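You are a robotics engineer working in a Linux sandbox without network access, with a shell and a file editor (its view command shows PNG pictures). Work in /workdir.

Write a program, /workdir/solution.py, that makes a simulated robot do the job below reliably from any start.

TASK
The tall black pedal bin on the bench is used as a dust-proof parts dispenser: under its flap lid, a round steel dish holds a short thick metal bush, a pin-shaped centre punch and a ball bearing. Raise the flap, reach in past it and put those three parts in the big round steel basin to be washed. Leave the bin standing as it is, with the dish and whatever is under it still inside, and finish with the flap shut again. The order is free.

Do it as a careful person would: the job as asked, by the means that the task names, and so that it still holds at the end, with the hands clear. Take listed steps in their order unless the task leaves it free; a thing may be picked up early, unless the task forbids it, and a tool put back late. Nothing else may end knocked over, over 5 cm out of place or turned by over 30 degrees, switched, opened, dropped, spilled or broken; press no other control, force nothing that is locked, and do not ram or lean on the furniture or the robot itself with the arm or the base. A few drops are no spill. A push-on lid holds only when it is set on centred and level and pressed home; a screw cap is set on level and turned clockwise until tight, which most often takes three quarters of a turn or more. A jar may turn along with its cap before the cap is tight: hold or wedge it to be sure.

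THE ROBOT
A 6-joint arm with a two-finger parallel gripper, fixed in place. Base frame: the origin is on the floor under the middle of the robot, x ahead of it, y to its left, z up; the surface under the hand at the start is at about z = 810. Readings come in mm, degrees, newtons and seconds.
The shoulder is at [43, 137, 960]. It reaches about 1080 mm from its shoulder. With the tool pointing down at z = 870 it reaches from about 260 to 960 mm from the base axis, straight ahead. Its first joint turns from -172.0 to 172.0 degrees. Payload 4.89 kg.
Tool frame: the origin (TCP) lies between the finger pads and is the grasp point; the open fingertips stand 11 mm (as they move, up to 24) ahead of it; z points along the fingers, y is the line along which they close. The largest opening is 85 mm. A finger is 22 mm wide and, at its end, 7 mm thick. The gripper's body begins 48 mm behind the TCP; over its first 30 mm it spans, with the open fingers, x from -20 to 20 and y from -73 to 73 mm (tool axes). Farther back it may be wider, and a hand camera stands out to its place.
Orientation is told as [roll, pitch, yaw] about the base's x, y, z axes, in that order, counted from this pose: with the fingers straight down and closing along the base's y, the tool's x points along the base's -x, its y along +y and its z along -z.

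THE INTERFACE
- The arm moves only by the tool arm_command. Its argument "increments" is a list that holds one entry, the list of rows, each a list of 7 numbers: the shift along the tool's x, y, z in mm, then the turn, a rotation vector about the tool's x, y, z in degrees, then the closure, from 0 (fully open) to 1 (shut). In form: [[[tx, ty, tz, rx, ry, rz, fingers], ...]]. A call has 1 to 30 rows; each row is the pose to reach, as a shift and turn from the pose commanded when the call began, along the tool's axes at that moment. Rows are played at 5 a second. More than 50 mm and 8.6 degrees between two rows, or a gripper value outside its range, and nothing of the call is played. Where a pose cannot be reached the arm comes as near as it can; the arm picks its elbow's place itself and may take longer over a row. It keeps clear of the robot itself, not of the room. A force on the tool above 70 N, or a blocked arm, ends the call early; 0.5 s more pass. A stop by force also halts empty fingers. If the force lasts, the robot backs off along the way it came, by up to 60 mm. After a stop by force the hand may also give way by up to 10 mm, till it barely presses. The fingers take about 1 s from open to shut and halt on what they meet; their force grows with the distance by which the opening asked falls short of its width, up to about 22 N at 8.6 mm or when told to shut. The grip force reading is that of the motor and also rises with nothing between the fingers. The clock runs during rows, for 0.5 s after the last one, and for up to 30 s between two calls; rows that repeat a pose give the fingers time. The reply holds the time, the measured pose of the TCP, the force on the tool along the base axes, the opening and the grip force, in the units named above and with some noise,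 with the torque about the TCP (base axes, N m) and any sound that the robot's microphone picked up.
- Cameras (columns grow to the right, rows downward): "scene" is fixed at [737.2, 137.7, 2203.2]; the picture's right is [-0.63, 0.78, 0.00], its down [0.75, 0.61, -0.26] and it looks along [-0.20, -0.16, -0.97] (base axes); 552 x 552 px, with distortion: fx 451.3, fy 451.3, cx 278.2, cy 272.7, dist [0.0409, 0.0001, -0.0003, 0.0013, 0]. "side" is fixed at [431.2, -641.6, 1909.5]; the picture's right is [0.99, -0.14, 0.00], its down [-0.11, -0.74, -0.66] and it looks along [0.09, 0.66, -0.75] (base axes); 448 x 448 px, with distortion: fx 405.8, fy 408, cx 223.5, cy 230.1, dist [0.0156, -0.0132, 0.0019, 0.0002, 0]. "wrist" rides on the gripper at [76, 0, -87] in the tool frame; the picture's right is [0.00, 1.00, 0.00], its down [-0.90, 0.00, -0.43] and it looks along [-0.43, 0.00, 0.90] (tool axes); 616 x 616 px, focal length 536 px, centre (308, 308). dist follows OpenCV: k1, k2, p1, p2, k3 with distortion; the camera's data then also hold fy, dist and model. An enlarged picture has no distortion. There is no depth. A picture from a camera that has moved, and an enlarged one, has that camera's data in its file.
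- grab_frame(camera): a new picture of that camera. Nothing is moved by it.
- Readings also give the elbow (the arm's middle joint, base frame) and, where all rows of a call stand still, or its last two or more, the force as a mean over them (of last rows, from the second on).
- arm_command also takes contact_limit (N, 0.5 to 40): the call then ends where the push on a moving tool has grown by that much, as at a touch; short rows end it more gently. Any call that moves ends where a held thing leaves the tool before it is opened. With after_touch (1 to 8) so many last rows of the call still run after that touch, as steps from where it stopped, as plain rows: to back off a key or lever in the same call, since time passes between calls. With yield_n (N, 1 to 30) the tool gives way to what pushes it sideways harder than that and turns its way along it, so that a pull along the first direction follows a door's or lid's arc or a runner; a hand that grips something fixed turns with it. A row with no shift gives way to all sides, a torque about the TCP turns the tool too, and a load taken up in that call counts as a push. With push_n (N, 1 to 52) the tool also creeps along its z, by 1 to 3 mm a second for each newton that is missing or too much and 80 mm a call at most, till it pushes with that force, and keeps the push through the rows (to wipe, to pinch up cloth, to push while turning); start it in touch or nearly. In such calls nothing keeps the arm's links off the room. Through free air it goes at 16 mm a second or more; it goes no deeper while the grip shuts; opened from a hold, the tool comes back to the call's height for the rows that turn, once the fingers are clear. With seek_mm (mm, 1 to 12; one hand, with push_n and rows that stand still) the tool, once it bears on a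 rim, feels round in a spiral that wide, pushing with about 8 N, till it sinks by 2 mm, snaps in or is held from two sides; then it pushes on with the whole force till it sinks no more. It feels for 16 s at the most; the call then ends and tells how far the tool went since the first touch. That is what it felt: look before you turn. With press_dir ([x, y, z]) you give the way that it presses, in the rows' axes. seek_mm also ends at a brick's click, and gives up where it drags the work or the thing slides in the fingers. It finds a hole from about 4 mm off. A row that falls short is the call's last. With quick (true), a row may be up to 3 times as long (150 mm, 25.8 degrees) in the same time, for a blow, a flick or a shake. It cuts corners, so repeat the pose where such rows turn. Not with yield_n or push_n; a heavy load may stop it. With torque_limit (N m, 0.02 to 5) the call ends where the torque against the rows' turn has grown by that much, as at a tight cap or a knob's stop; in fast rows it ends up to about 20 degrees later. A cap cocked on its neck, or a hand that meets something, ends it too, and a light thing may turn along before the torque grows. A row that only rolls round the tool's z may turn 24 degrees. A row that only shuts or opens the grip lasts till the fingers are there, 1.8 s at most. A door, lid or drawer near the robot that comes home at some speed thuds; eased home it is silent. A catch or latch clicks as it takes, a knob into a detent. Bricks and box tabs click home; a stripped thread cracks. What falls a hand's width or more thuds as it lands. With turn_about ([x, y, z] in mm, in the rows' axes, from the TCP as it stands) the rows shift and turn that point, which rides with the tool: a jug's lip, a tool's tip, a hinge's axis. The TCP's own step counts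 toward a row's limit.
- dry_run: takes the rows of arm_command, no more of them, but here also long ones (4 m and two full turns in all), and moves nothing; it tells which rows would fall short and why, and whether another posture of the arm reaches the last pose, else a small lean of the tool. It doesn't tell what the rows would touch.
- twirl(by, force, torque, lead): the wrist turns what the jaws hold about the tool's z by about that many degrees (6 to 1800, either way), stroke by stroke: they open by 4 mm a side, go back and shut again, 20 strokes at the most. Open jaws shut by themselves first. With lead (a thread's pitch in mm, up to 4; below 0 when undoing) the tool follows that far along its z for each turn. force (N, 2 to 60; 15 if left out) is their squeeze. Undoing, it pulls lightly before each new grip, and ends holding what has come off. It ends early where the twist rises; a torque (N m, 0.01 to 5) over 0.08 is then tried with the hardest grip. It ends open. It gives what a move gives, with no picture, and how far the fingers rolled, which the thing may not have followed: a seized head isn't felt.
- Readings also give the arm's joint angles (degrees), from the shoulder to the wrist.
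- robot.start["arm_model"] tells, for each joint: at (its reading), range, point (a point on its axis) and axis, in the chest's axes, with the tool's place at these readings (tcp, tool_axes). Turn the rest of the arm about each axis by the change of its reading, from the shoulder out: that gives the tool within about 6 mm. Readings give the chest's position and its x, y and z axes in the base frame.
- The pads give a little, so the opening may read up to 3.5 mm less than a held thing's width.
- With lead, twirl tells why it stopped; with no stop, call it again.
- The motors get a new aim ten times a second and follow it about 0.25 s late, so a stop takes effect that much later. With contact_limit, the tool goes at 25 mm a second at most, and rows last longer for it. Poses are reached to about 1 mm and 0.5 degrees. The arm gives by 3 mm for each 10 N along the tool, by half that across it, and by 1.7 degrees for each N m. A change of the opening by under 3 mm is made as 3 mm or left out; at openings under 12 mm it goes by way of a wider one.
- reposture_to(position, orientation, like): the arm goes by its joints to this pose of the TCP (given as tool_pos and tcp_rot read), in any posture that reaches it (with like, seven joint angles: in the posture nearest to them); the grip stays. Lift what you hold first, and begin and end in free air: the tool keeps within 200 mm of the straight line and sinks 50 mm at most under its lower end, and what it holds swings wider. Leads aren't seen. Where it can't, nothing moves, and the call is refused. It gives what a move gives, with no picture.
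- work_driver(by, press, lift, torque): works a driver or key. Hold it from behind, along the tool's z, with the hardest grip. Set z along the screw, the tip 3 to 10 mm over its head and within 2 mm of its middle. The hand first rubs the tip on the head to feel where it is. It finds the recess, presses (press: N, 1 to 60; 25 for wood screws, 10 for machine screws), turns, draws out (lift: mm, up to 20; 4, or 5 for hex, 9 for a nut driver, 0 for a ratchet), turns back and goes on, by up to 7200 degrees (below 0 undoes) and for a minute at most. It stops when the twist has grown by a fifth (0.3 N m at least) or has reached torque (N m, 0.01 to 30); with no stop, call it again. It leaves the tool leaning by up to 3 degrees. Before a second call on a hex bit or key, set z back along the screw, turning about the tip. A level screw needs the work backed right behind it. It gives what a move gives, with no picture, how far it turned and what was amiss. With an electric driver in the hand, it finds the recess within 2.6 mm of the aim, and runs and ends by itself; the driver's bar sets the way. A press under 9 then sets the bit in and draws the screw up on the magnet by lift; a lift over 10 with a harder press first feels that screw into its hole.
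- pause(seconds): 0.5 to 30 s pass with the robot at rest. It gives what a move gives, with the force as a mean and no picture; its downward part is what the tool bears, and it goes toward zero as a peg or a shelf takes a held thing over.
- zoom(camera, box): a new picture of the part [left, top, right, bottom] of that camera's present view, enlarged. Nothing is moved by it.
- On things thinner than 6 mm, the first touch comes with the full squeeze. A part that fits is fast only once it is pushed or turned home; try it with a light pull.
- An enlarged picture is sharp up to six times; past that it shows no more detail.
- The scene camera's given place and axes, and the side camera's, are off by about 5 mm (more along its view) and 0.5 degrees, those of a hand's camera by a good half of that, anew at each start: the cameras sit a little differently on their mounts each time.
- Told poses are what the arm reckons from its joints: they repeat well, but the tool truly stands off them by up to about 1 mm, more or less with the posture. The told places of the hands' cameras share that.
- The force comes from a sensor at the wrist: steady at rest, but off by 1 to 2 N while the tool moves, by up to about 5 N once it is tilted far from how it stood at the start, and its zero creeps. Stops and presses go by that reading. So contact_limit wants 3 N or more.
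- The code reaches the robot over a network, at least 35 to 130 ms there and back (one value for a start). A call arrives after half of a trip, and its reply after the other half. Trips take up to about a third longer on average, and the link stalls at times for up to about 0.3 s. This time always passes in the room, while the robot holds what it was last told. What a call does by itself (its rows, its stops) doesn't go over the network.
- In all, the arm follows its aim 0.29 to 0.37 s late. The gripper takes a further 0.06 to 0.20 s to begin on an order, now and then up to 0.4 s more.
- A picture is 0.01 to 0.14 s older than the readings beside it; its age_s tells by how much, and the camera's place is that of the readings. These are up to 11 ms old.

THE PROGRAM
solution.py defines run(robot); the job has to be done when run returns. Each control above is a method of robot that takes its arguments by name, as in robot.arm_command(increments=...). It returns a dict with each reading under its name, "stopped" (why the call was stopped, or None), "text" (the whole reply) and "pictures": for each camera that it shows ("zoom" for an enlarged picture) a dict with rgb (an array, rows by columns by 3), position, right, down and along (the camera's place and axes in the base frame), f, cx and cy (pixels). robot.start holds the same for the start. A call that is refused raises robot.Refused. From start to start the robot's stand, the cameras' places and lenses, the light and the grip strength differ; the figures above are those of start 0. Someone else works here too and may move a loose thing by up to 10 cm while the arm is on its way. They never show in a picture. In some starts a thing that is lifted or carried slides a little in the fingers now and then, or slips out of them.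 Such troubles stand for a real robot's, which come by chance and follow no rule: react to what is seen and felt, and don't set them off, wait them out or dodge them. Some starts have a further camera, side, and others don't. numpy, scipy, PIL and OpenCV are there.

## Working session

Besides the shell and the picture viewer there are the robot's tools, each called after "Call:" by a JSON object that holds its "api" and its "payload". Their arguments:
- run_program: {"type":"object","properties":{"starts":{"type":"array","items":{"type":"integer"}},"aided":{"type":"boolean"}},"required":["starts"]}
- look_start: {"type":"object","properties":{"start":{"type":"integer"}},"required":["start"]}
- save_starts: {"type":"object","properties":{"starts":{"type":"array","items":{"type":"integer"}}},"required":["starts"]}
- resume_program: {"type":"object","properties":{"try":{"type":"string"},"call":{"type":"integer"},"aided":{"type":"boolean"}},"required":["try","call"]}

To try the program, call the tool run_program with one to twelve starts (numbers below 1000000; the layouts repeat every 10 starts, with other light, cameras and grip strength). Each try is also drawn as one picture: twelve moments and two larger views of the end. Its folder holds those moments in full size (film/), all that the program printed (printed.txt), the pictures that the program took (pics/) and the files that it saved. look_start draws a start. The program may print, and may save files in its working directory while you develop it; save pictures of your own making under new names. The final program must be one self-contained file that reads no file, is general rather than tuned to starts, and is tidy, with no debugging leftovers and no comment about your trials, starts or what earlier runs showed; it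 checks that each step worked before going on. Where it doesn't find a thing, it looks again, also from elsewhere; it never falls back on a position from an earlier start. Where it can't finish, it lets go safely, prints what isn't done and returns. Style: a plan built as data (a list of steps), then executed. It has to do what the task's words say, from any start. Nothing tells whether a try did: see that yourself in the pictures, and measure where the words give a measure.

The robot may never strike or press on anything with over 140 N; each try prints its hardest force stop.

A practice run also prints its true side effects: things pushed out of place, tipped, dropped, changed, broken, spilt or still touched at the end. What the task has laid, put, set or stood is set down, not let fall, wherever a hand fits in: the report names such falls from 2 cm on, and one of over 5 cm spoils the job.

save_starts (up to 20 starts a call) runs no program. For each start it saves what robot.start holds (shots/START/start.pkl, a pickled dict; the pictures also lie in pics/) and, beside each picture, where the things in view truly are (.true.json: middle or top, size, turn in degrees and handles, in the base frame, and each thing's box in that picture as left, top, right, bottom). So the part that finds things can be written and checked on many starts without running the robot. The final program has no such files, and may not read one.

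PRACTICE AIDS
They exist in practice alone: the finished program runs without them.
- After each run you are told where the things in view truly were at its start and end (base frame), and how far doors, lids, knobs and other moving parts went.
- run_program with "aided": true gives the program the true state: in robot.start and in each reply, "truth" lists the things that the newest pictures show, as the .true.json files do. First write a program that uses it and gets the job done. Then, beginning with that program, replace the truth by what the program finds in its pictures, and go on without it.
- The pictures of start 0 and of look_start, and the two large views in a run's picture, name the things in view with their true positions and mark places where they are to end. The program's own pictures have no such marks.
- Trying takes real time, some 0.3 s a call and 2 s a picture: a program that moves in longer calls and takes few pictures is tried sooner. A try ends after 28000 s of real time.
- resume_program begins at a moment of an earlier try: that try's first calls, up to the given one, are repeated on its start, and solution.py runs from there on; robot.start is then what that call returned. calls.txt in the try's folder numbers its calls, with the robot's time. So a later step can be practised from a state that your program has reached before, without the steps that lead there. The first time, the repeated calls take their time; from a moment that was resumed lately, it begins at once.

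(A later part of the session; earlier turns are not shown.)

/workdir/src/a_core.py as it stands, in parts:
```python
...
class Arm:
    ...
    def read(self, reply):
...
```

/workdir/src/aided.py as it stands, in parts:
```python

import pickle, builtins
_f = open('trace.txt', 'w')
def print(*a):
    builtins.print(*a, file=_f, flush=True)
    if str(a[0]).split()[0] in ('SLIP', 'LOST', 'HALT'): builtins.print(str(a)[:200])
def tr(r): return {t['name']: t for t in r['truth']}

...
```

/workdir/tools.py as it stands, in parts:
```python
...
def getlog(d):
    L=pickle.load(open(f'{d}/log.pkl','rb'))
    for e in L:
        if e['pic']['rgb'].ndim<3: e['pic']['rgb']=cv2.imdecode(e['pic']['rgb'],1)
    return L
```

Call:
{"api": "run_program", "payload": {"starts": [0,1,2,3,4,5], "aided": true}}

```text
start 0: the program ran to its end; ended at 222 s after 132 calls; force stops 0; side effects: none; picture: runs/007_start0/film.png
truly, at the start (base frame, mm): pedal bin lid middle [480.0, -309.0, 1173.0], turned to -0.0 degrees (shut 0.0, open 94.0); steel basin middle [833.0, 262.0, 904.0], turned -90.0 degrees
truly, at the end (base frame, mm): pedal bin lid middle [480.0, -309.0, 1173.0], turned to -0.0 degrees (shut 0.0, open 94.0); swing arm bush middle [923.0, 289.0, 889.0], turned 17.0 degrees; steel basin middle [833.0, 262.0, 904.0], turned -90.0 degrees; centre punch middle [874.0, 333.0, 868.0], turned -162.0 degrees; ball bearing middle [920.0, 223.0, 876.0], turned 145.0 degrees
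truly, parts that move: pedal bin lid turns from 0 (shut) to 94 (open) degrees: -0 at the start, -0 to 94 on the way, -0 at the end; choke lever turns from 0 (shut) to 60 (open) degrees: -0 at the start, -0 to -0 on the way, -0 at the end; pliers arm turns from 0 (shut) to 30 (open) degrees: 0 at the start, 0 to 0 on the way, 0 at the end; pedal turns from 0 (shut) to 6 (open) degrees: -0 at the start, -0 to -0 on the way, -0 at the end
entre': [920.0, 223.0, 876.0], 'size': [42.0, 44.0, 14.0], 'yaw': 145.0, 'tilt': 10, 'foot_top_z': [864.0, 888.0]}
   travel clearance [59. 37.] 37.0 20 0.08
{'name': 'centre punch', 'centre': [510.0, -326.0, 1055.0], 'size': [61.0, 14.0, 14.0], 'yaw': -90.0, 'tilt': 0, 'foot_top_z': [1048.0, 1062.0]}
  wall clearance 3.4954457290261907
   travel clearance [24. 14.] 14.0 26 0.18
[510.0, -326.0, 1055.0]
down 161.1 [510.1, -317.6, 1074.9] F [-0.5, 0.2, -0.2] w 27.7 0.0 [-49.0, 6.0, 93.0, 100.0, 90.0, -139.0] None []
grip 162.6 [510.0, -317.6, 1075.0] F [-0.5, 0.3, 0.2] w 14.0 22.0 [-49.0, 6.0, 93.0, 100.0, 90.0, -139.0] None []
lifted 165.4 [510.6, -316.9, 1214.4] F [0.1, -0.1, -0.9] w 14.0 21.6 [-49.0, 7.0, 72.0, 78.0, 90.0, -139.0] None []
{'name': 'centre punch', 'centre': [510.0, -325.0, 1194.0], 'size': [61.0, 14.0, 14.0], 'yaw': -90.0, 'tilt': 1, 'foot_top_z': [1187.0, 1202.0]}
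   travel clearance [14. 43.] 32.0 22 0.11
carried 171.6 [848.9, 335.4, 1054.5] F [-0.4, -0.1, -0.2] w 14.0 21.3 [15.0, 49.0, 36.0, 94.0, 92.0, -3.0] None []
{'name': 'centre punch', 'centre': [845.0, 333.0, 1031.0], 'size': [61.0, 14.0, 14.0], 'yaw': -162.0, 'tilt': 10, 'foot_top_z': [1019.0, 1043.0]}
near 173.2 [874.0, 336.2, 911.7] F [0.0, 0.6, -0.1] w 14.0 22.4 [14.0, 55.0, 46.0, 111.0, 93.0, -3.0] None []
touch 176.6 [877.9, 336.0, 891.3] F [0.0, 0.3, 0.5] w 14.0 21.4 [14.0, 56.0, 46.0, 112.0, 93.0, -3.0] stopped in row 14: the force on the tool changed by as much as was asked; the commanded pose now lies on the row's line, as far along as the tool got []
   gap 3.996138359499656
{'name': 'centre punch', 'centre': [874.0, 333.0, 868.0], 'size': [61.0, 14.0, 14.0], 'yaw': -162.0, 'tilt': 10, 'foot_top_z': [855.0, 880.0]}
   travel clearance [54. 76.] 60.0 4 0.0
   travel clearance [76. 37.] 37.0 18 0.17
   travel clearance [24. 23.] 23.0 18 0.14
pre 198.2 [422.5, -447.6, 1459.8] F [-0.9, 0.1, 1.1] w 33.6 0.0 [-83.0, 8.0, 44.0, 58.0, 44.0, -80.0] None []
in 200.3 [445.9, -446.4, 1436.1] F [-0.7, -0.1, 2.0] w 33.6 0.1 [-80.0, 7.0, 51.0, 66.0, 45.0, -76.0] None []
nearly 208.2 [451.0, -153.4, 1181.3] F [-2.0, 1.8, 1.4] w 14.0 0.8 [-15.0, -3.0, 140.0, 221.0, 138.0, -84.0] None []
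shut 211.7 [452.4, -153.7, 1159.1] F [-1.6, 2.1, 3.6] w 14.3 0.6 [-14.0, 5.0, 140.0, 234.0, 141.0, -89.0] stopped in row 15: the force on the tool changed by as much as was asked; the commanded pose now lies on the row's line, as far along as the tool got []
   travel clearance [ 11. 154.] 28.0 17 0.08

start 1: the program ran to its end; ended at 227 s after 132 calls; force stops 0; side effects: none; picture: runs/007_start1/film.png
truly, at the start (base frame, mm): pedal bin lid middle [523.0, 15.0, 1173.0], turned to -0.0 degrees (shut 0.0, open 94.0); steel basin middle [369.0, 668.0, 904.0], turned -45.0 degrees; pedal bin middle [523.0, 14.0, 982.0], turned -135.0 degrees; pedal middle [417.0, 120.0, 849.0], turned to -0.0 degrees (shut 0.0, open 6.0)
truly, at the end (base frame, mm): pedal bin lid middle [523.0, 15.0, 1173.0], turned to -0.0 degrees (shut 0.0, open 94.0); swing arm bush middle [414.0, 750.0, 890.0], turned 66.0 degrees; steel basin middle [369.0, 668.0, 904.0], turned -45.0 degrees; centre punch middle [348.0, 748.0, 868.0], turned -119.0 degrees; ball bearing middle [458.0, 701.0, 876.0], turned -172.0 degrees
truly, parts that move: pedal bin lid turns from 0 (shut) to 94 (open) degrees: -0 at the start, -0 to 94 on the way, -0 at the end; pedal turns from 0 (shut) to 6 (open) degrees: -0 at the start, -0 to -0 on the way, -0 at the end; choke lever turns from 0 (shut) to 60 (open) degrees: -0 at the start, -0 to -0 on the way, -0 at the end; pliers arm turns from 0 (shut) to 30 (open) degrees: 0 at the start, 0 to 0 on the way, 0 at the end
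 bearing', 'centre': [458.0, 701.0, 876.0], 'size': [42.0, 44.0, 14.0], 'yaw': -172.0, 'tilt': 10, 'foot_top_z': [864.0, 888.0]}
   travel clearance [60. 37.] 37.0 20 0.13
{'name': 'centre punch', 'centre': [556.0, 24.0, 1055.0], 'size': [61.0, 14.0, 14.0], 'yaw': -45.0, 'tilt': 0, 'foot_top_z': [1048.0, 1062.0]}
  wall clearance 3.334922815723502
   travel clearance [24. 14.] 14.0 26 0.08
[556.0, 24.0, 1055.0]
down 165.8 [549.8, 29.8, 1075.1] F [0.4, 0.0, -0.6] w 27.5 0.0 [-12.0, -2.0, 102.0, 100.0, 90.0, -147.0] None []
grip 167.3 [549.8, 29.9, 1075.2] F [0.2, 0.0, -0.2] w 14.1 29.7 [-12.0, -2.0, 102.0, 100.0, 90.0, -147.0] None []
lifted 170.2 [549.7, 30.1, 1215.2] F [0.2, -0.2, -2.0] w 14.1 29.0 [-12.0, -2.0, 81.0, 79.0, 90.0, -148.0] None []
{'name': 'centre punch', 'centre': [556.0, 25.0, 1195.0], 'size': [61.0, 14.0, 14.0], 'yaw': -45.0, 'tilt': 0, 'foot_top_z': [1188.0, 1202.0]}
   travel clearance [14. 44.] 32.0 22 0.2
carried 176.6 [330.1, 731.7, 1054.4] F [0.4, 0.2, -1.2] w 14.1 29.8 [61.0, 35.0, 60.0, 104.0, 93.0, -1.0] None []
{'name': 'centre punch', 'centre': [327.0, 726.0, 1034.0], 'size': [61.0, 14.0, 14.0], 'yaw': -119.0, 'tilt': 10, 'foot_top_z': [1021.0, 1046.0]}
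near 178.2 [347.6, 749.6, 913.2] F [-0.5, 0.1, -0.4] w 14.1 29.7 [60.0, 42.0, 68.0, 121.0, 93.0, -1.0] None []
touch 181.8 [351.0, 753.0, 888.6] F [-0.8, 0.1, 0.7] w 14.1 30.3 [60.0, 44.0, 69.0, 123.0, 93.0, -1.0] stopped in row 15: the force on the tool changed by as much as was asked; the commanded pose now lies on the row's line, as far along as the tool got []
   gap 0.907177737690778
{'name': 'centre punch', 'centre': [348.0, 748.0, 868.0], 'size': [61.0, 14.0, 14.0], 'yaw': -119.0, 'tilt': 10, 'foot_top_z': [855.0, 880.0]}
   travel clearance [56. 76.] 61.0 4 0.0
   travel clearance [76. 37.] 37.0 18 0.18
   travel clearance [24. 23.] 23.0 19 0.09
pre 204.8 [580.6, -123.4, 1458.7] F [-1.9, 1.3, 0.9] w 33.6 0.0 [-48.0, 8.0, 42.0, 44.0, 44.0, -95.0] None []
in 206.9 [596.2, -106.6, 1436.3] F [-1.3, 1.5, 1.3] w 33.6 0.0 [-46.0, 5.0, 49.0, 52.0, 44.0, -91.0] None []
nearly 214.8 [392.7, 104.1, 1180.9] F [0.5, 2.1, 3.2] w 14.1 0.1 [20.0, -19.0, 151.0, 218.0, 129.0, -85.0] None []
shut 218.2 [393.4, 104.7, 1159.4] F [0.5, 2.1, 5.7] w 14.1 0.2 [21.0, -9.0, 153.0, 233.0, 131.0, -89.0] stopped in row 14: the force on the tool changed by as much as was asked; the commanded pose now lies on the row's line, as far along as the tool got []
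   travel clearance [ 10. 154.] 26.0 18 0.23

start 2: the program ran to its end; ended at 222 s after 130 calls; force stops 0; side effects: none; picture: runs/007_start2/film.png
truly, at the start (base frame, mm): pedal bin lid middle [430.0, -359.0, 1173.0], turned to -0.0 degrees (shut 0.0, open 94.0); steel basin middle [783.0, 212.0, 904.0], turned -90.0 degrees; parts brush middle [786.0, 132.0, 914.0], turned -106.0 degrees; float bowl middle [725.0, 167.0, 856.0], turned -70.0 degrees; carburettor middle [747.0, 265.0, 892.0], turned 0.0 degrees; choke lever middle [779.0, 288.0, 918.0], turned to -0.0 degrees (shut 0.0, open 60.0)
truly, at the end (base frame, mm): pedal bin lid middle [430.0, -359.0, 1173.0], turned to -0.0 degrees (shut 0.0, open 94.0); swing arm bush middle [873.0, 236.0, 890.0], turned 15.0 degrees; steel basin middle [783.0, 212.0, 904.0], turned -90.0 degrees; centre punch middle [827.0, 282.0, 868.0], turned -164.0 degrees; ball bearing middle [868.0, 169.0, 875.0], turned 142.0 degrees
truly, parts that move: pedal bin lid turns from 0 (shut) to 94 (open) degrees: -0 at the start, -0 to 94 on the way, -0 at the end; choke lever turns from 0 (shut) to 60 (open) degrees: -0 at the start, -0 to -0 on the way, -0 at the end; pliers arm turns from 0 (shut) to 30 (open) degrees: 0 at the start, 0 to 0 on the way, 0 at the end; pedal turns from 0 (shut) to 6 (open) degrees: -0 at the start, -0 to -0 on the way, -0 at the end
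re': [868.0, 169.0, 875.0], 'size': [42.0, 44.0, 14.0], 'yaw': 142.0, 'tilt': 10, 'foot_top_z': [863.0, 887.0]}
   travel clearance [59. 37.] 37.0 20 0.14
{'name': 'centre punch', 'centre': [460.0, -376.0, 1055.0], 'size': [61.0, 14.0, 14.0], 'yaw': -90.0, 'tilt': 0, 'foot_top_z': [1048.0, 1062.0]}
  wall clearance 3.4954457290261907
   travel clearance [23. 14.] 14.0 26 0.1
[460.0, -376.0, 1055.0]
down 159.3 [460.3, -367.5, 1074.5] F [-0.2, -0.2, 0.4] w 27.5 0.1 [-57.0, 6.0, 94.0, 100.0, 90.0, -147.0] None []
grip 160.9 [460.3, -367.5, 1074.6] F [-0.4, 0.1, 0.6] w 13.9 29.1 [-57.0, 6.0, 94.0, 100.0, 90.0, -147.0] None []
lifted 163.8 [459.5, -366.4, 1215.5] F [-0.4, -0.1, -0.6] w 13.9 28.9 [-57.0, 5.0, 74.0, 79.0, 90.0, -147.0] None []
{'name': 'centre punch', 'centre': [460.0, -374.0, 1196.0], 'size': [61.0, 14.0, 14.0], 'yaw': -90.0, 'tilt': 1, 'foot_top_z': [1189.0, 1203.0]}
   travel clearance [15. 44.] 34.0 22 0.15
carried 171.1 [802.5, 284.8, 1055.5] F [-0.4, 0.1, -0.2] w 13.9 29.3 [12.0, 37.0, 56.0, 103.0, 92.0, -4.0] None []
{'name': 'centre punch', 'centre': [798.0, 282.0, 1035.0], 'size': [61.0, 14.0, 14.0], 'yaw': -164.0, 'tilt': 10, 'foot_top_z': [1023.0, 1047.0]}
near 172.7 [826.7, 284.4, 912.3] F [-0.4, 0.7, 0.0] w 13.9 29.1 [12.0, 44.0, 65.0, 119.0, 92.0, -3.0] None []
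touch 176.4 [830.8, 284.0, 888.9] F [-0.6, 0.1, 1.0] w 13.9 28.8 [11.0, 46.0, 65.0, 121.0, 92.0, -4.0] stopped in row 15: the force on the tool changed by as much as was asked; the commanded pose now lies on the row's line, as far along as the tool got []
   gap 1.1290200370362933
{'name': 'centre punch', 'centre': [827.0, 282.0, 868.0], 'size': [61.0, 14.0, 14.0], 'yaw': -164.0, 'tilt': 10, 'foot_top_z': [856.0, 880.0]}
   travel clearance [55. 76.] 60.0 4 0.0
   travel clearance [76. 37.] 37.0 18 0.18
   travel clearance [25. 23.] 23.0 17 0.14
pre 199.0 [371.6, -497.3, 1459.3] F [-1.7, 1.6, 2.4] w 34.5 0.1 [-90.0, 15.0, 34.0, 48.0, 44.0, -89.0] None []
in 201.2 [396.6, -496.0, 1436.5] F [-1.6, 1.5, 2.7] w 34.5 0.1 [-87.0, 12.0, 43.0, 56.0, 44.0, -85.0] None []
nearly 209.0 [404.2, -204.0, 1180.1] F [1.4, 2.6, 2.7] w 14.8 0.4 [-31.0, -11.0, 147.0, 222.0, 123.0, -86.0] None []
shut 212.3 [402.9, -203.9, 1158.7] F [1.9, 2.1, 5.4] w 14.8 0.9 [-30.0, -4.0, 149.0, 234.0, 124.0, -89.0] stopped in row 14: the force on the tool changed by as much as was asked; the commanded pose now lies on the row's line, as far along as the tool got []
   travel clearance [ 12. 154.] 26.0 17 0.15

start 3: the program ran to its end; ended at 222 s after 135 calls; force stops 0; side effects: none; picture: runs/007_start3/film.png
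truly, at the start (base frame, mm): pedal bin lid middle [480.0, -309.0, 1173.0], turned to -0.0 degrees (shut 0.0, open 94.0); steel basin middle [833.0, 262.0, 904.0], turned -90.0 degrees
truly, at the end (base frame, mm): pedal bin lid middle [480.0, -309.0, 1173.0], turned to -0.0 degrees (shut 0.0, open 94.0); swing arm bush middle [924.0, 289.0, 890.0], turned 17.0 degrees; steel basin middle [833.0, 262.0, 904.0], turned -90.0 degrees; centre punch middle [873.0, 333.0, 867.0], turned -163.0 degrees; ball bearing middle [921.0, 222.0, 876.0], turned 144.0 degrees
truly, parts that move: pedal bin lid turns from 0 (shut) to 94 (open) degrees: -0 at the start, -0 to 94 on the way, -0 at the end; choke lever turns from 0 (shut) to 60 (open) degrees: -0 at the start, -0 to -0 on the way, -0 at the end; pliers arm turns from 0 (shut) to 30 (open) degrees: 0 at the start, 0 to 0 on the way, 0 at the end; pedal turns from 0 (shut) to 6 (open) degrees: -0 at the start, -0 to -0 on the way, -0 at the end
, 'centre': [921.0, 222.0, 876.0], 'size': [42.0, 44.0, 14.0], 'yaw': 144.0, 'tilt': 10, 'foot_top_z': [864.0, 888.0]}
   travel clearance [59. 37.] 37.0 20 0.08
{'name': 'centre punch', 'centre': [510.0, -326.0, 1055.0], 'size': [61.0, 14.0, 14.0], 'yaw': -90.0, 'tilt': 0, 'foot_top_z': [1048.0, 1062.0]}
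  wall clearance 3.4954457290261907
   travel clearance [23. 14.] 14.0 27 0.18
[510.0, -326.0, 1055.0]
down 162.5 [510.3, -316.7, 1074.7] F [-0.5, 0.1, 0.0] w 28.1 0.2 [-49.0, 6.0, 93.0, 100.0, 90.0, -139.0] None []
grip 164.0 [510.3, -316.8, 1074.5] F [-0.3, 0.5, -0.7] w 14.1 27.0 [-49.0, 7.0, 93.0, 99.0, 90.0, -140.0] None []
lifted 166.8 [509.7, -316.5, 1214.8] F [-0.3, 0.4, -0.6] w 14.1 26.5 [-49.0, 7.0, 72.0, 79.0, 90.0, -139.0] None []
{'name': 'centre punch', 'centre': [510.0, -326.0, 1195.0], 'size': [61.0, 14.0, 14.0], 'yaw': -90.0, 'tilt': 0, 'foot_top_z': [1188.0, 1203.0]}
   travel clearance [15. 43.] 33.0 22 0.12
carried 172.9 [849.0, 335.4, 1054.4] F [0.2, 0.9, -1.2] w 14.1 27.1 [15.0, 48.0, 37.0, 95.0, 92.0, -3.0] None []
{'name': 'centre punch', 'centre': [844.0, 332.0, 1034.0], 'size': [61.0, 14.0, 14.0], 'yaw': -162.0, 'tilt': 10, 'foot_top_z': [1022.0, 1046.0]}
near 174.5 [873.2, 335.6, 912.1] F [-0.1, 0.2, -1.1] w 14.1 26.9 [14.0, 55.0, 46.0, 110.0, 93.0, -4.0] None []
touch 178.1 [878.6, 336.1, 888.5] F [-0.6, 0.3, 1.0] w 14.1 26.6 [14.0, 56.0, 46.0, 112.0, 93.0, -3.0] stopped in row 15: the force on the tool changed by as much as was asked; the commanded pose now lies on the row's line, as far along as the tool got []
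   gap 1.1171229266986589
{'name': 'centre punch', 'centre': [873.0, 333.0, 867.0], 'size': [61.0, 14.0, 14.0], 'yaw': -163.0, 'tilt': 10, 'foot_top_z': [855.0, 880.0]}
   travel clearance [53. 76.] 60.0 4 0.0
   travel clearance [75. 37.] 37.0 18 0.17
   travel clearance [25. 23.] 23.0 18 0.1
pre 198.6 [421.7, -447.5, 1459.4] F [0.7, 1.7, 0.3] w 34.0 0.1 [-83.0, 8.0, 44.0, 57.0, 44.0, -81.0] None []
in 200.7 [446.2, -446.4, 1436.2] F [0.6, 1.2, -0.2] w 33.7 0.1 [-80.0, 7.0, 51.0, 66.0, 44.0, -77.0] None []
nearly 208.5 [452.8, -155.0, 1179.7] F [1.2, 0.9, -2.0] w 14.1 0.1 [-15.0, -2.0, 139.0, 222.0, 140.0, -84.0] None []
shut 211.8 [452.2, -153.4, 1159.1] F [1.2, 0.3, 1.1] w 14.4 1.1 [-14.0, 5.0, 140.0, 234.0, 140.0, -89.0] stopped in row 14: the force on the tool changed by as much as was asked; the commanded pose now lies on the row's line, as far along as the tool got []
   travel clearance [ 12. 154.] 26.0 16 0.09

start 4: the program ran to its end; ended at 222 s after 132 calls; force stops 0; side effects: none; picture: runs/007_start4/film.png
truly, at the start (base frame, mm): pedal bin lid middle [523.0, 15.0, 1173.0], turned to -0.0 degrees (shut 0.0, open 94.0); steel basin middle [369.0, 668.0, 904.0], turned -45.0 degrees; pedal bin middle [523.0, 14.0, 982.0], turned -135.0 degrees; pedal middle [417.0, 120.0, 849.0], turned to -0.0 degrees (shut 0.0, open 6.0)
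truly, at the end (base frame, mm): pedal bin lid middle [523.0, 15.0, 1173.0], turned to -0.0 degrees (shut 0.0, open 94.0); swing arm bush middle [414.0, 752.0, 890.0], turned 67.0 degrees; steel basin middle [369.0, 668.0, 904.0], turned -45.0 degrees; centre punch middle [347.0, 748.0, 868.0], turned -119.0 degrees; ball bearing middle [458.0, 700.0, 876.0], turned -172.0 degrees
truly, parts that move: pedal bin lid turns from 0 (shut) to 94 (open) degrees: -0 at the start, -0 to 94 on the way, -0 at the end; pedal turns from 0 (shut) to 6 (open) degrees: -0 at the start, -0 to -0 on the way, -0 at the end; choke lever turns from 0 (shut) to 60 (open) degrees: -0 at the start, -0 to -0 on the way, -0 at the end; pliers arm turns from 0 (shut) to 30 (open) degrees: 0 at the start, 0 to 0 on the way, 0 at the end
aring', 'centre': [458.0, 700.0, 876.0], 'size': [42.0, 44.0, 14.0], 'yaw': -172.0, 'tilt': 10, 'foot_top_z': [864.0, 888.0]}
   travel clearance [60. 37.] 37.0 20 0.14
{'name': 'centre punch', 'centre': [556.0, 24.0, 1055.0], 'size': [61.0, 14.0, 14.0], 'yaw': -45.0, 'tilt': 0, 'foot_top_z': [1048.0, 1062.0]}
  wall clearance 3.334922815723502
   travel clearance [24. 14.] 14.0 26 0.1
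[556.0, 24.0, 1055.0]
down 160.0 [549.7, 31.0, 1075.1] F [0.2, -0.4, 0.5] w 27.6 0.1 [-12.0, -2.0, 102.0, 100.0, 90.0, -148.0] None []
grip 161.6 [549.8, 31.0, 1075.2] F [0.7, -0.6, 0.5] w 14.0 21.3 [-12.0, -2.0, 102.0, 100.0, 90.0, -148.0] None []
lifted 164.3 [549.6, 30.2, 1214.9] F [0.1, -0.2, -0.8] w 14.0 21.4 [-12.0, -2.0, 81.0, 80.0, 90.0, -147.0] None []
{'name': 'centre punch', 'centre': [557.0, 25.0, 1193.0], 'size': [61.0, 14.0, 14.0], 'yaw': -45.0, 'tilt': 0, 'foot_top_z': [1186.0, 1200.0]}
   travel clearance [14. 44.] 32.0 22 0.21
carried 171.5 [330.0, 732.4, 1055.2] F [0.0, -0.4, -0.2] w 14.0 21.9 [61.0, 35.0, 60.0, 104.0, 93.0, -1.0] None []
{'name': 'centre punch', 'centre': [327.0, 728.0, 1031.0], 'size': [61.0, 14.0, 14.0], 'yaw': -118.0, 'tilt': 10, 'foot_top_z': [1019.0, 1044.0]}
near 173.0 [347.8, 750.1, 911.6] F [-0.1, 0.0, -0.6] w 14.0 21.5 [60.0, 43.0, 68.0, 120.0, 93.0, -1.0] None []
touch 176.2 [349.7, 751.9, 891.4] F [0.3, -0.6, 0.2] w 14.0 21.6 [60.0, 44.0, 69.0, 122.0, 93.0, -1.0] stopped in row 13: the force on the tool changed by as much as was asked; the commanded pose now lies on the row's line, as far along as the tool got []
   gap 3.959330175650455
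{'name': 'centre punch', 'centre': [347.0, 748.0, 868.0], 'size': [61.0, 14.0, 14.0], 'yaw': -119.0, 'tilt': 10, 'foot_top_z': [855.0, 880.0]}
   travel clearance [54. 76.] 60.0 4 0.01
   travel clearance [75. 37.] 37.0 18 0.14
   travel clearance [24. 23.] 23.0 19 0.1
pre 198.8 [580.0, -124.6, 1459.4] F [1.0, 1.3, -0.3] w 34.4 0.0 [-48.0, 8.0, 40.0, 43.0, 45.0, -95.0] None []
in 200.9 [596.1, -106.4, 1436.9] F [1.2, 0.9, -0.5] w 34.4 0.1 [-46.0, 5.0, 50.0, 53.0, 44.0, -91.0] None []
nearly 208.8 [392.2, 105.0, 1181.2] F [0.0, 0.2, -2.5] w 14.8 0.6 [20.0, -19.0, 151.0, 218.0, 129.0, -85.0] None []
shut 212.2 [392.5, 104.0, 1158.7] F [-0.2, 0.3, 0.1] w 14.8 1.0 [21.0, -9.0, 153.0, 234.0, 130.0, -89.0] stopped in row 14: the force on the tool changed by as much as was asked; the commanded pose now lies on the row's line, as far along as the tool got []
   travel clearance [ 11. 154.] 27.0 18 0.09

start 5: the program ran to its end; ended at 223 s after 135 calls; force stops 0; side effects: none; picture: runs/007_start5/film.png
truly, at the start (base frame, mm): pedal bin lid middle [430.0, -359.0, 1173.0], turned to -0.0 degrees (shut 0.0, open 94.0); steel basin middle [783.0, 212.0, 904.0], turned -90.0 degrees; parts brush middle [786.0, 132.0, 914.0], turned -106.0 degrees; float bowl middle [725.0, 167.0, 856.0], turned -70.0 degrees; carburettor middle [747.0, 265.0, 892.0], turned 0.0 degrees; choke lever middle [779.0, 288.0, 918.0], turned to -0.0 degrees (shut 0.0, open 60.0)
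truly, at the end (base frame, mm): pedal bin lid middle [430.0, -359.0, 1173.0], turned to -0.0 degrees (shut 0.0, open 94.0); swing arm bush middle [874.0, 235.0, 890.0], turned 15.0 degrees; steel basin middle [783.0, 212.0, 904.0], turned -90.0 degrees; centre punch middle [827.0, 282.0, 868.0], turned -165.0 degrees; ball bearing middle [867.0, 169.0, 875.0], turned 142.0 degrees
truly, parts that move: pedal bin lid turns from 0 (shut) to 94 (open) degrees: -0 at the start, -0 to 94 on the way, -0 at the end; choke lever turns from 0 (shut) to 60 (open) degrees: -0 at the start, -0 to -0 on the way, -0 at the end; pliers arm turns from 0 (shut) to 30 (open) degrees: 0 at the start, 0 to 0 on the way, 0 at the end; pedal turns from 0 (shut) to 6 (open) degrees: -0 at the start, -0 to -0 on the way, -0 at the end
.0, 169.0, 875.0], 'size': [42.0, 44.0, 14.0], 'yaw': 142.0, 'tilt': 10, 'foot_top_z': [863.0, 887.0]}
   travel clearance [59. 37.] 37.0 20 0.13
{'name': 'centre punch', 'centre': [460.0, -376.0, 1055.0], 'size': [61.0, 14.0, 14.0], 'yaw': -90.0, 'tilt': 0, 'foot_top_z': [1048.0, 1062.0]}
  wall clearance 3.4954457290261907
   travel clearance [25. 14.] 14.0 26 0.18
[460.0, -376.0, 1055.0]
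down 162.6 [460.1, -366.9, 1074.1] F [0.0, 0.0, 0.0] w 28.0 0.0 [-57.0, 5.0, 94.0, 100.0, 90.0, -147.0] None []
grip 164.1 [460.0, -366.9, 1074.2] F [0.0, 0.1, -0.3] w 13.6 35.2 [-57.0, 5.0, 94.0, 100.0, 90.0, -147.0] None []
lifted 166.8 [459.1, -366.9, 1215.4] F [0.4, 0.0, -0.8] w 13.6 34.6 [-57.0, 5.0, 74.0, 79.0, 90.0, -147.0] None []
{'name': 'centre punch', 'centre': [459.0, -376.0, 1196.0], 'size': [61.0, 14.0, 14.0], 'yaw': -90.0, 'tilt': 0, 'foot_top_z': [1189.0, 1203.0]}
   travel clearance [14. 44.] 34.0 22 0.09
carried 173.0 [801.3, 284.1, 1055.1] F [0.3, -0.2, -0.8] w 13.6 34.9 [12.0, 37.0, 57.0, 103.0, 92.0, -3.0] None []
{'name': 'centre punch', 'centre': [797.0, 282.0, 1036.0], 'size': [61.0, 14.0, 14.0], 'yaw': -165.0, 'tilt': 10, 'foot_top_z': [1024.0, 1048.0]}
near 174.6 [827.3, 283.9, 912.6] F [-0.5, -0.1, -1.3] w 13.6 35.3 [12.0, 44.0, 65.0, 120.0, 92.0, -4.0] None []
touch 178.2 [830.8, 284.4, 887.3] F [-0.2, -0.3, 0.5] w 13.6 34.6 [12.0, 46.0, 65.0, 122.0, 92.0, -4.0] stopped in row 15: the force on the tool changed by as much as was asked; the commanded pose now lies on the row's line, as far along as the tool got []
   gap -0.44667236778326225
{'name': 'centre punch', 'centre': [827.0, 282.0, 868.0], 'size': [61.0, 14.0, 14.0], 'yaw': -165.0, 'tilt': 10, 'foot_top_z': [856.0, 880.0]}
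   travel clearance [56. 76.] 61.0 4 0.0
   travel clearance [75. 37.] 37.0 18 0.11
   travel clearance [25. 23.] 23.0 17 0.12
pre 199.3 [372.5, -497.7, 1459.2] F [-0.6, -0.7, -2.0] w 34.0 0.1 [-89.0, 15.0, 33.0, 47.0, 44.0, -89.0] None []
in 201.4 [395.4, -495.9, 1436.2] F [-0.7, -1.4, -1.9] w 34.0 0.0 [-87.0, 12.0, 42.0, 55.0, 44.0, -85.0] None []
nearly 209.1 [401.0, -204.3, 1181.0] F [-4.5, 1.1, -2.1] w 14.4 0.5 [-31.0, -12.0, 147.0, 221.0, 123.0, -86.0] None []
shut 212.5 [403.3, -203.5, 1159.3] F [-4.7, 0.7, 0.6] w 14.4 1.0 [-30.0, -4.0, 149.0, 234.0, 124.0, -89.0] stopped in row 14: the force on the tool changed by as much as was asked; the commanded pose now lies on the row's line, as far along as the tool got []
   travel clearance [ 12. 154.] 21.0 22 0.16
```

```bash
cd /workdir; python3 - <<'EOF'
s=open('src/aided.py').read()
s=s.replace("import pickle\n","""import pickle, builtins
_f = open('trace.txt', 'w')
def print(*a):
    builtins.print(*a, file=_f, flush=True)
    if str(a[0]).split()[0] in ('SLIP', 'LOST', 'HALT'): builtins.print(str(a)[:200])
""")
open('src/aided.py','w').write(s)
EOF
cat src/a_core.py src/aided.py > solution.py; rm -f trace.txt; grep -c "SLIP\|HALT" runs/007*/printed.txt; grep -h TABZ runs/007*/printed.txt; du -sh runs
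```

```text
runs/007_start0/printed.txt:0
runs/007_start1/printed.txt:0
runs/007_start2/printed.txt:0
runs/007_start3/printed.txt:0
runs/007_start4/printed.txt:0
runs/007_start5/printed.txt:0
TABZ 1162.8000000000002
TABZ 1162.6000000000001
TABZ 1162.6499999999999
TABZ 1162.8500000000001
TABZ 1162.6000000000001
TABZ 1163.3
381M	runs
```

Call:
{"api": "run_program", "payload": {"starts": [6,7,8,9,10,11,12,13,14,15,16,17], "aided": true}}

```text
start 6: the program ran to its end; ended at 224 s after 136 calls; force stops 0; side effects: none; picture: runs/008_start6/film.png
truly, at the start (base frame, mm): pedal bin lid middle [480.0, -309.0, 1173.0], turned to -0.0 degrees (shut 0.0, open 94.0); steel basin middle [833.0, 262.0, 904.0], turned -90.0 degrees
truly, at the end (base frame, mm): pedal bin lid middle [480.0, -309.0, 1173.0], turned to -0.0 degrees (shut 0.0, open 94.0); swing arm bush middle [922.0, 290.0, 889.0], turned 18.0 degrees; steel basin middle [833.0, 262.0, 904.0], turned -90.0 degrees; centre punch middle [872.0, 334.0, 867.0], turned -162.0 degrees; ball bearing middle [918.0, 223.0, 875.0], turned 144.0 degrees
truly, parts that move: pedal bin lid turns from 0 (shut) to 94 (open) degrees: -0 at the start, -0 to 94 on the way, -0 at the end; choke lever turns from 0 (shut) to 60 (open) degrees: -0 at the start, -0 to -0 on the way, -0 at the end; pliers arm turns from 0 (shut) to 30 (open) degrees: 0 at the start, 0 to 0 on the way, 0 at the end; pedal turns from 0 (shut) to 6 (open) degrees: -0 at the start, -0 to -0 on the way, -0 at the end

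start 7: the program ran to its end; ended at 227 s after 131 calls; force stops 0; side effects: none; picture: runs/008_start7/film.png
truly, at the start (base frame, mm): pedal bin lid middle [523.0, 15.0, 1173.0], turned to -0.0 degrees (shut 0.0, open 94.0); steel basin middle [369.0, 668.0, 904.0], turned -45.0 degrees; pedal bin middle [523.0, 14.0, 982.0], turned -135.0 degrees; pedal middle [417.0, 120.0, 849.0], turned to -0.0 degrees (shut 0.0, open 6.0)
truly, at the end (base frame, mm): pedal bin lid middle [523.0, 15.0, 1173.0], turned to -0.0 degrees (shut 0.0, open 94.0); swing arm bush middle [415.0, 750.0, 890.0], turned 62.0 degrees; steel basin middle [369.0, 668.0, 904.0], turned -45.0 degrees; centre punch middle [349.0, 748.0, 868.0], turned -119.0 degrees; ball bearing middle [458.0, 700.0, 876.0], turned -171.0 degrees
truly, parts that move: pedal bin lid turns from 0 (shut) to 94 (open) degrees: -0 at the start, -0 to 94 on the way, -0 at the end; pedal turns from 0 (shut) to 6 (open) degrees: -0 at the start, -0 to -0 on the way, -0 at the end; choke lever turns from 0 (shut) to 60 (open) degrees: -0 at the start, -0 to -0 on the way, -0 at the end; pliers arm turns from 0 (shut) to 30 (open) degrees: 0 at the start, 0 to 0 on the way, 0 at the end

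start 8: the program crashed; ended at 49 s after 32 calls; force stops 0; side effects: none; picture: runs/008_start8/film.png
truly, at the start (base frame, mm): pedal bin lid middle [430.0, -359.0, 1173.0], turned to -0.0 degrees (shut 0.0, open 94.0); steel basin middle [783.0, 212.0, 904.0], turned -90.0 degrees; parts brush middle [786.0, 132.0, 914.0], turned -106.0 degrees; float bowl middle [725.0, 167.0, 856.0], turned -70.0 degrees; carburettor middle [747.0, 265.0, 892.0], turned 0.0 degrees; choke lever middle [779.0, 288.0, 918.0], turned to -0.0 degrees (shut 0.0, open 60.0)
truly, at the end (base frame, mm): pedal bin lid middle [430.0, -508.0, 1284.0], turned to 94.0 degrees (shut 0.0, open 94.0); swing arm bush middle [430.0, -390.0, 1068.0], turned -90.0 degrees; steel basin middle [783.0, 212.0, 904.0], turned -90.0 degrees; centre punch middle [460.0, -376.0, 1055.0], turned -90.0 degrees; ball bearing middle [405.0, -340.0, 1055.0], turned -90.0 degrees; steel parts dish middle [430.0, -360.0, 1055.0], turned -90.0 degrees
truly, parts that move: pedal bin lid turns from 0 (shut) to 94 (open) degrees: -0 at the start, -0 to 94 on the way, 94 at the end; choke lever turns from 0 (shut) to 60 (open) degrees: -0 at the start, -0 to -0 on the way, -0 at the end; pliers arm turns from 0 (shut) to 30 (open) degrees: 0 at the start, 0 to 0 on the way, 0 at the end; pedal turns from 0 (shut) to 6 (open) degrees: -0 at the start, -0 to -0 on the way, -0 at the end
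('HALT', 45.4, [371.6, -441.5, 1449.8], 'F', [-1.3, 0.3, -2.1], 'w', 85.1, 0.1, [-90.0, 6.0, 47.0, 50.0, 44.0, -89.0], 'out of reach', [])
('HALT', 46.6, [371.6, -441.5, 1449.8], 'F', [-1.6, 0.4, -2.1], 'w', 85.1, 0.0, [-90.0, 6.0, 47.0, 50.0, 44.0, -89.0], 'out of reach', [])
('HALT', 47.8, [371.6, -441.5, 1449.8], 'F', [-1.6, 0.2, -2.0], 'w', 85.1, 0.0, [-90.0, 6.0, 47.0, 50.0, 44.0, -89.0], 'out of reach', [])
('HALT', 49.0, [371.6, -441.5, 1449.8], 'F', [-1.4, 0.5, -2.2], 'w', 85.1, 0.1, [-90.0, 6.0, 47.0, 50.0, 44.0, -89.0], 'out of reach', [])
Traceback (most recent call last):
  File "solution.py", line 462, in run
    try: j.run()
         ~~~~~^^
  File "solution.py", line 414, in run
    t = T[name]; q = np.array(t['centre']); print(t)
        ~^^^^^^
KeyError: 'swing arm bush'

start 9: the program ran to its end; ended at 230 s after 134 calls; force stops 0; side effects: none; picture: runs/008_start9/film.png
truly, at the start (base frame, mm): pedal bin lid middle [523.0, 15.0, 1173.0], turned to -0.0 degrees (shut 0.0, open 94.0); steel basin middle [369.0, 668.0, 904.0], turned -45.0 degrees; pedal bin middle [523.0, 14.0, 982.0], turned -135.0 degrees; pedal middle [417.0, 120.0, 849.0], turned to -0.0 degrees (shut 0.0, open 6.0)
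truly, at the end (base frame, mm): pedal bin lid middle [523.0, 15.0, 1173.0], turned to -0.0 degrees (shut 0.0, open 94.0); swing arm bush middle [414.0, 750.0, 890.0], turned 62.0 degrees; steel basin middle [369.0, 668.0, 904.0], turned -45.0 degrees; centre punch middle [348.0, 749.0, 868.0], turned -118.0 degrees; ball bearing middle [458.0, 701.0, 876.0], turned -171.0 degrees
truly, parts that move: pedal bin lid turns from 0 (shut) to 94 (open) degrees: -0 at the start, -0 to 94 on the way, -0 at the end; pedal turns from 0 (shut) to 6 (open) degrees: -0 at the start, -0 to -0 on the way, -0 at the end; choke lever turns from 0 (shut) to 60 (open) degrees: -0 at the start, -0 to -0 on the way, -0 at the end; pliers arm turns from 0 (shut) to 30 (open) degrees: 0 at the start, 0 to 0 on the way, 0 at the end

start 10: the program ran to its end; ended at 231 s after 128 calls; force stops 0; side effects: none; picture: runs/008_start10/film.png
truly, at the start (base frame, mm): pedal bin lid middle [480.0, -309.0, 1173.0], turned to -0.0 degrees (shut 0.0, open 94.0); steel basin middle [833.0, 262.0, 904.0], turned -90.0 degrees
truly, at the end (base frame, mm): pedal bin lid middle [480.0, -309.0, 1173.0], turned to -0.0 degrees (shut 0.0, open 94.0); swing arm bush middle [924.0, 290.0, 890.0], turned 22.0 degrees; steel basin middle [833.0, 262.0, 904.0], turned -90.0 degrees; centre punch middle [872.0, 334.0, 867.0], turned -162.0 degrees; ball bearing middle [919.0, 224.0, 876.0], turned 145.0 degrees
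truly, parts that move: pedal bin lid turns from 0 (shut) to 94 (open) degrees: -0 at the start, -0 to 94 on the way, -0 at the end; choke lever turns from 0 (shut) to 60 (open) degrees: -0 at the start, -0 to -0 on the way, -0 at the end; pliers arm turns from 0 (shut) to 30 (open) degrees: 0 at the start, 0 to 0 on the way, 0 at the end; pedal turns from 0 (shut) to 6 (open) degrees: -0 at the start, -0 to -0 on the way, -0 at the end

start 11: the program ran to its end; ended at 224 s after 132 calls; force stops 0; side effects: none; picture: runs/008_start11/film.png
truly, at the start (base frame, mm): pedal bin lid middle [523.0, 15.0, 1173.0], turned to -0.0 degrees (shut 0.0, open 94.0); steel basin middle [369.0, 668.0, 904.0], turned -45.0 degrees; pedal bin middle [523.0, 14.0, 982.0], turned -135.0 degrees; pedal middle [417.0, 120.0, 849.0], turned to -0.0 degrees (shut 0.0, open 6.0)
truly, at the end (base frame, mm): pedal bin lid middle [523.0, 15.0, 1173.0], turned to -0.0 degrees (shut 0.0, open 94.0); swing arm bush middle [416.0, 750.0, 890.0], turned 62.0 degrees; steel basin middle [369.0, 668.0, 904.0], turned -45.0 degrees; centre punch middle [350.0, 748.0, 868.0], turned -119.0 degrees; ball bearing middle [459.0, 699.0, 876.0], turned -171.0 degrees
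truly, parts that move: pedal bin lid turns from 0 (shut) to 94 (open) degrees: -0 at the start, -0 to 94 on the way, -0 at the end; pedal turns from 0 (shut) to 6 (open) degrees: -0 at the start, -0 to -0 on the way, -0 at the end; choke lever turns from 0 (shut) to 60 (open) degrees: -0 at the start, -0 to -0 on the way, -0 at the end; pliers arm turns from 0 (shut) to 30 (open) degrees: 0 at the start, 0 to 0 on the way, 0 at the end

start 12: the program ran to its end; ended at 218 s after 130 calls; force stops 0; side effects: none; picture: runs/008_start12/film.png
truly, at the start (base frame, mm): pedal bin lid middle [430.0, -359.0, 1173.0], turned to -0.0 degrees (shut 0.0, open 94.0); steel basin middle [783.0, 212.0, 904.0], turned -90.0 degrees; parts brush middle [786.0, 132.0, 914.0], turned -106.0 degrees; float bowl middle [725.0, 167.0, 856.0], turned -70.0 degrees; carburettor middle [747.0, 265.0, 892.0], turned 0.0 degrees; choke lever middle [779.0, 288.0, 918.0], turned to -0.0 degrees (shut 0.0, open 60.0)
truly, at the end (base frame, mm): pedal bin lid middle [430.0, -359.0, 1173.0], turned to -0.0 degrees (shut 0.0, open 94.0); swing arm bush middle [874.0, 236.0, 890.0], turned 16.0 degrees; steel basin middle [783.0, 212.0, 904.0], turned -90.0 degrees; centre punch middle [827.0, 282.0, 868.0], turned -165.0 degrees; ball bearing middle [868.0, 169.0, 875.0], turned 142.0 degrees
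truly, parts that move: pedal bin lid turns from 0 (shut) to 94 (open) degrees: -0 at the start, -0 to 94 on the way, -0 at the end; choke lever turns from 0 (shut) to 60 (open) degrees: -0 at the start, -0 to -0 on the way, -0 at the end; pliers arm turns from 0 (shut) to 30 (open) degrees: 0 at the start, 0 to 0 on the way, 0 at the end; pedal turns from 0 (shut) to 6 (open) degrees: -0 at the start, -0 to -0 on the way, -0 at the end

start 13: the program ran to its end; ended at 215 s after 128 calls; force stops 0; side effects: none; picture: runs/008_start13/film.png
truly, at the start (base frame, mm): pedal bin lid middle [480.0, -309.0, 1173.0], turned to -0.0 degrees (shut 0.0, open 94.0); steel basin middle [833.0, 262.0, 904.0], turned -90.0 degrees
truly, at the end (base frame, mm): pedal bin lid middle [480.0, -309.0, 1173.0], turned to -0.0 degrees (shut 0.0, open 94.0); swing arm bush middle [921.0, 289.0, 889.0], turned 26.0 degrees; steel basin middle [833.0, 262.0, 904.0], turned -90.0 degrees; centre punch middle [873.0, 335.0, 867.0], turned -162.0 degrees; ball bearing middle [920.0, 223.0, 876.0], turned 145.0 degrees
truly, parts that move: pedal bin lid turns from 0 (shut) to 94 (open) degrees: -0 at the start, -0 to 94 on the way, -0 at the end; choke lever turns from 0 (shut) to 60 (open) degrees: -0 at the start, -0 to -0 on the way, -0 at the end; pliers arm turns from 0 (shut) to 30 (open) degrees: 0 at the start, 0 to 0 on the way, 0 at the end; pedal turns from 0 (shut) to 6 (open) degrees: -0 at the start, -0 to -0 on the way, -0 at the end

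start 14: the program ran to its end; ended at 232 s after 130 calls; force stops 0; side effects: none; picture: runs/008_start14/film.png
truly, at the start (base frame, mm): pedal bin lid middle [523.0, 15.0, 1173.0], turned to -0.0 degrees (shut 0.0, open 94.0); steel basin middle [369.0, 668.0, 904.0], turned -45.0 degrees; pedal bin middle [523.0, 14.0, 982.0], turned -135.0 degrees; pedal middle [417.0, 120.0, 849.0], turned to -0.0 degrees (shut 0.0, open 6.0)
truly, at the end (base frame, mm): pedal bin lid middle [523.0, 15.0, 1173.0], turned to -0.0 degrees (shut 0.0, open 94.0); swing arm bush middle [416.0, 750.0, 890.0], turned 57.0 degrees; steel basin middle [369.0, 668.0, 904.0], turned -45.0 degrees; centre punch middle [349.0, 747.0, 868.0], turned -119.0 degrees; ball bearing middle [459.0, 700.0, 876.0], turned -172.0 degrees
truly, parts that move: pedal bin lid turns from 0 (shut) to 94 (open) degrees: -0 at the start, -0 to 94 on the way, -0 at the end; pedal turns from 0 (shut) to 6 (open) degrees: -0 at the start, -0 to -0 on the way, -0 at the end; choke lever turns from 0 (shut) to 60 (open) degrees: -0 at the start, -0 to -0 on the way, -0 at the end; pliers arm turns from 0 (shut) to 30 (open) degrees: 0 at the start, 0 to 0 on the way, 0 at the end

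start 15: the program ran to its end; ended at 225 s after 129 calls; force stops 0; side effects: none; picture: runs/008_start15/film.png
truly, at the start (base frame, mm): pedal bin lid middle [430.0, -359.0, 1173.0], turned to -0.0 degrees (shut 0.0, open 94.0); steel basin middle [783.0, 212.0, 904.0], turned -90.0 degrees; parts brush middle [786.0, 132.0, 914.0], turned -106.0 degrees; float bowl middle [725.0, 167.0, 856.0], turned -70.0 degrees; carburettor middle [747.0, 265.0, 892.0], turned 0.0 degrees; choke lever middle [779.0, 288.0, 918.0], turned to -0.0 degrees (shut 0.0, open 60.0)
truly, at the end (base frame, mm): pedal bin lid middle [430.0, -359.0, 1173.0], turned to -0.0 degrees (shut 0.0, open 94.0); swing arm bush middle [873.0, 236.0, 890.0], turned 15.0 degrees; steel basin middle [783.0, 212.0, 904.0], turned -90.0 degrees; centre punch middle [826.0, 282.0, 868.0], turned -165.0 degrees; ball bearing middle [868.0, 170.0, 875.0], turned 142.0 degrees
truly, parts that move: pedal bin lid turns from 0 (shut) to 94 (open) degrees: -0 at the start, -0 to 94 on the way, -0 at the end; choke lever turns from 0 (shut) to 60 (open) degrees: -0 at the start, -0 to -0 on the way, -0 at the end; pliers arm turns from 0 (shut) to 30 (open) degrees: 0 at the start, 0 to 0 on the way, 0 at the end; pedal turns from 0 (shut) to 6 (open) degrees: -0 at the start, -0 to -0 on the way, -0 at the end

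start 16: the program ran to its end; ended at 232 s after 135 calls; force stops 0; side effects: none; picture: runs/008_start16/film.png
truly, at the start (base frame, mm): pedal bin lid middle [480.0, -309.0, 1173.0], turned to -0.0 degrees (shut 0.0, open 94.0); steel basin middle [833.0, 262.0, 904.0], turned -90.0 degrees
truly, at the end (base frame, mm): pedal bin lid middle [480.0, -309.0, 1173.0], turned to -0.0 degrees (shut 0.0, open 94.0); swing arm bush middle [922.0, 290.0, 889.0], turned 18.0 degrees; steel basin middle [833.0, 262.0, 904.0], turned -90.0 degrees; centre punch middle [873.0, 334.0, 867.0], turned -163.0 degrees; ball bearing middle [920.0, 223.0, 876.0], turned 144.0 degrees
truly, parts that move: pedal bin lid turns from 0 (shut) to 94 (open) degrees: -0 at the start, -0 to 94 on the way, -0 at the end; choke lever turns from 0 (shut) to 60 (open) degrees: -0 at the start, -0 to -0 on the way, -0 at the end; pliers arm turns from 0 (shut) to 30 (open) degrees: 0 at the start, 0 to 0 on the way, 0 at the end; pedal turns from 0 (shut) to 6 (open) degrees: -0 at the start, -0 to -0 on the way, -0 at the end

start 17: the program ran to its end; ended at 219 s after 126 calls; force stops 0; side effects: none; picture: runs/008_start17/film.png
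truly, at the start (base frame, mm): pedal bin lid middle [523.0, 15.0, 1173.0], turned to -0.0 degrees (shut 0.0, open 94.0); steel basin middle [369.0, 668.0, 904.0], turned -45.0 degrees; pedal bin middle [523.0, 14.0, 982.0], turned -135.0 degrees; pedal middle [417.0, 120.0, 849.0], turned to -0.0 degrees (shut 0.0, open 6.0)
truly, at the end (base frame, mm): pedal bin lid middle [523.0, 15.0, 1173.0], turned to -0.0 degrees (shut 0.0, open 94.0); swing arm bush middle [415.0, 750.0, 890.0], turned 66.0 degrees; steel basin middle [369.0, 668.0, 904.0], turned -45.0 degrees; centre punch middle [348.0, 747.0, 868.0], turned -118.0 degrees; ball bearing middle [459.0, 699.0, 876.0], turned -171.0 degrees
truly, parts that move: pedal bin lid turns from 0 (shut) to 94 (open) degrees: -0 at the start, -0 to 94 on the way, -0 at the end; pedal turns from 0 (shut) to 6 (open) degrees: -0 at the start, -0 to -0 on the way, -0 at the end; choke lever turns from 0 (shut) to 60 (open) degrees: -0 at the start, -0 to -0 on the way, -0 at the end; pliers arm turns from 0 (shut) to 30 (open) degrees: 0 at the start, 0 to 0 on the way, 0 at the end
```

```bash
cd /workdir; cat runs/008_start8/trace.txt | cut -c1-200 | tail -15; python3 -c "
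from tools import *
for e in getlog('runs/008_start8')[-2:]: print(e['tag'],e['reply']['text'])
"; grep -h "gap" runs/008*/trace.txt | awk '{printf "%.1f ", $2}'; echo;  grep -h "travel" runs/008*/trace.txt | awk '{print $NF}' | sort -n | tail -3; grep -ho "\['.*'\]$" runs/008*/trace.txt | sort | uniq -c
```

```text
touch 29.8 [402.7, -203.5, 1150.5] F [1.8, 1.2, 1.0] w 30.4 1.0 [-30.0, -0.0, 149.0, 239.0, 125.0, -90.0] stopped in row 8: the force on the tool changed by as much as was asked; the commanded pose no
TABZ 1162.7
cage 32.4 [402.4, -202.5, 1161.1] F [1.5, 0.7, -1.3] w 14.4 0.0 [-30.0, -3.0, 148.0, 236.0, 125.0, -90.0] None []
open 38.7 [396.1, -504.7, 1435.6] F [-1.7, 1.0, -2.6] w 14.4 0.1 [-87.0, 14.0, 39.0, 54.0, 44.0, -85.0] None []
   travel clearance [23. 37.] 37.0 16 0.1
HALT 45.4 [371.6, -441.5, 1449.8] F [-1.3, 0.3, -2.1] w 85.1 0.1 [-90.0, 6.0, 47.0, 50.0, 44.0, -89.0] out of reach []
dish 45.4 [371.6, -441.5, 1449.8] F [-1.3, 0.3, -2.1] w 85.1 0.1 [-90.0, 6.0, 47.0, 50.0, 44.0, -89.0] out of reach []
   travel clearance [23. 55.] 34.0 26 0.11
HALT 46.6 [371.6, -441.5, 1449.8] F [-1.6, 0.4, -2.1] w 85.1 0.0 [-90.0, 6.0, 47.0, 50.0, 44.0, -89.0] out of reach []
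dish 46.6 [371.6, -441.5, 1449.8] F [-1.6, 0.4, -2.1] w 85.1 0.0 [-90.0, 6.0, 47.0, 50.0, 44.0, -89.0] out of reach []
   travel clearance [23. 55.] 45.0 11 0.11
HALT 47.8 [371.6, -441.5, 1449.8] F [-1.6, 0.2, -2.0] w 85.1 0.0 [-90.0, 6.0, 47.0, 50.0, 44.0, -89.0] out of reach []
dish 47.8 [371.6, -441.5, 1449.8] F [-1.6, 0.2, -2.0] w 85.1 0.0 [-90.0, 6.0, 47.0, 50.0, 44.0, -89.0] out of reach []
   travel clearance [23. 37.] 37.0 16 0.1
HALT 49.0 [371.6, -441.5, 1449.8] F [-1.4, 0.5, -2.2] w 85.1 0.1 [-90.0, 6.0, 47.0, 50.0, 44.0, -89.0] out of reach []
dish2 time_s: 47.8
tool_pos: [371.6, -441.5, 1449.8]
tcp_rot: [4.9, -45.8, -3.7]
ft_force: [-1.6, 0.2, -2.0]
ft_torque: [-0.02, -0.36, -0.02]
width: 85.1
grip_force: 0.0
joint angles: [-89.5, 5.7, 0.0, 46.6, 49.6, 44.0, -89.0]
elbow: [67.2, -42.0, 1383.0]
out of reach, approached as far as the arm can: row 1 (row 1: the arm would meet the robot's body; short by 34.0 mm and 5.0 degrees)
joints allow a turn about the tool's z of: [260.0, -80.0]
chest position: [0.1, -0.1, 960.1]
chest axes: [[1.0, 0.0, 0.0], [0.0, 1.0, 0.0], [0.0, 0.0, 1.0]]
before swing arm bush time_s: 49.0
tool_pos: [371.6, -441.5, 1449.8]
tcp_rot: [4.9, -45.8, -3.7]
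ft_force: [-1.4, 0.5, -2.2]
ft_torque: [-0.06, -0.35, -0.05]
width: 85.1
grip_force: 0.1
joint angles: [-89.5, 5.7, 0.0, 46.6, 49.6, 44.0, -89.0]
elbow: [67.2, -42.0, 1383.0]
out of reach, approached as far as the arm can: row 1 (row 1: the arm would meet the robot's body; short by 19.0 mm and 7.0 degrees)
joints allow a turn about the tool's z of: [260.0, -80.0]
chest position: [0.1, -0.1, 960.1]
chest axes: [[1.0, 0.0, 0.0], [0.0, 1.0, 0.0], [0.0, 0.0, 1.0]]
3.3 0.4 1.6 1.2 0.9 0.9 1.5 1.1 1.5 2.5 1.5 4.0 2.3 1.4 5.5 1.4 1.4 0.9 1.8 1.6 3.1 3.6 1.8 7.3 1.5 1.5 1.7 1.2 0.8 1.0 1.8 1.3 0.8 
0.25
0.28
0.33
```

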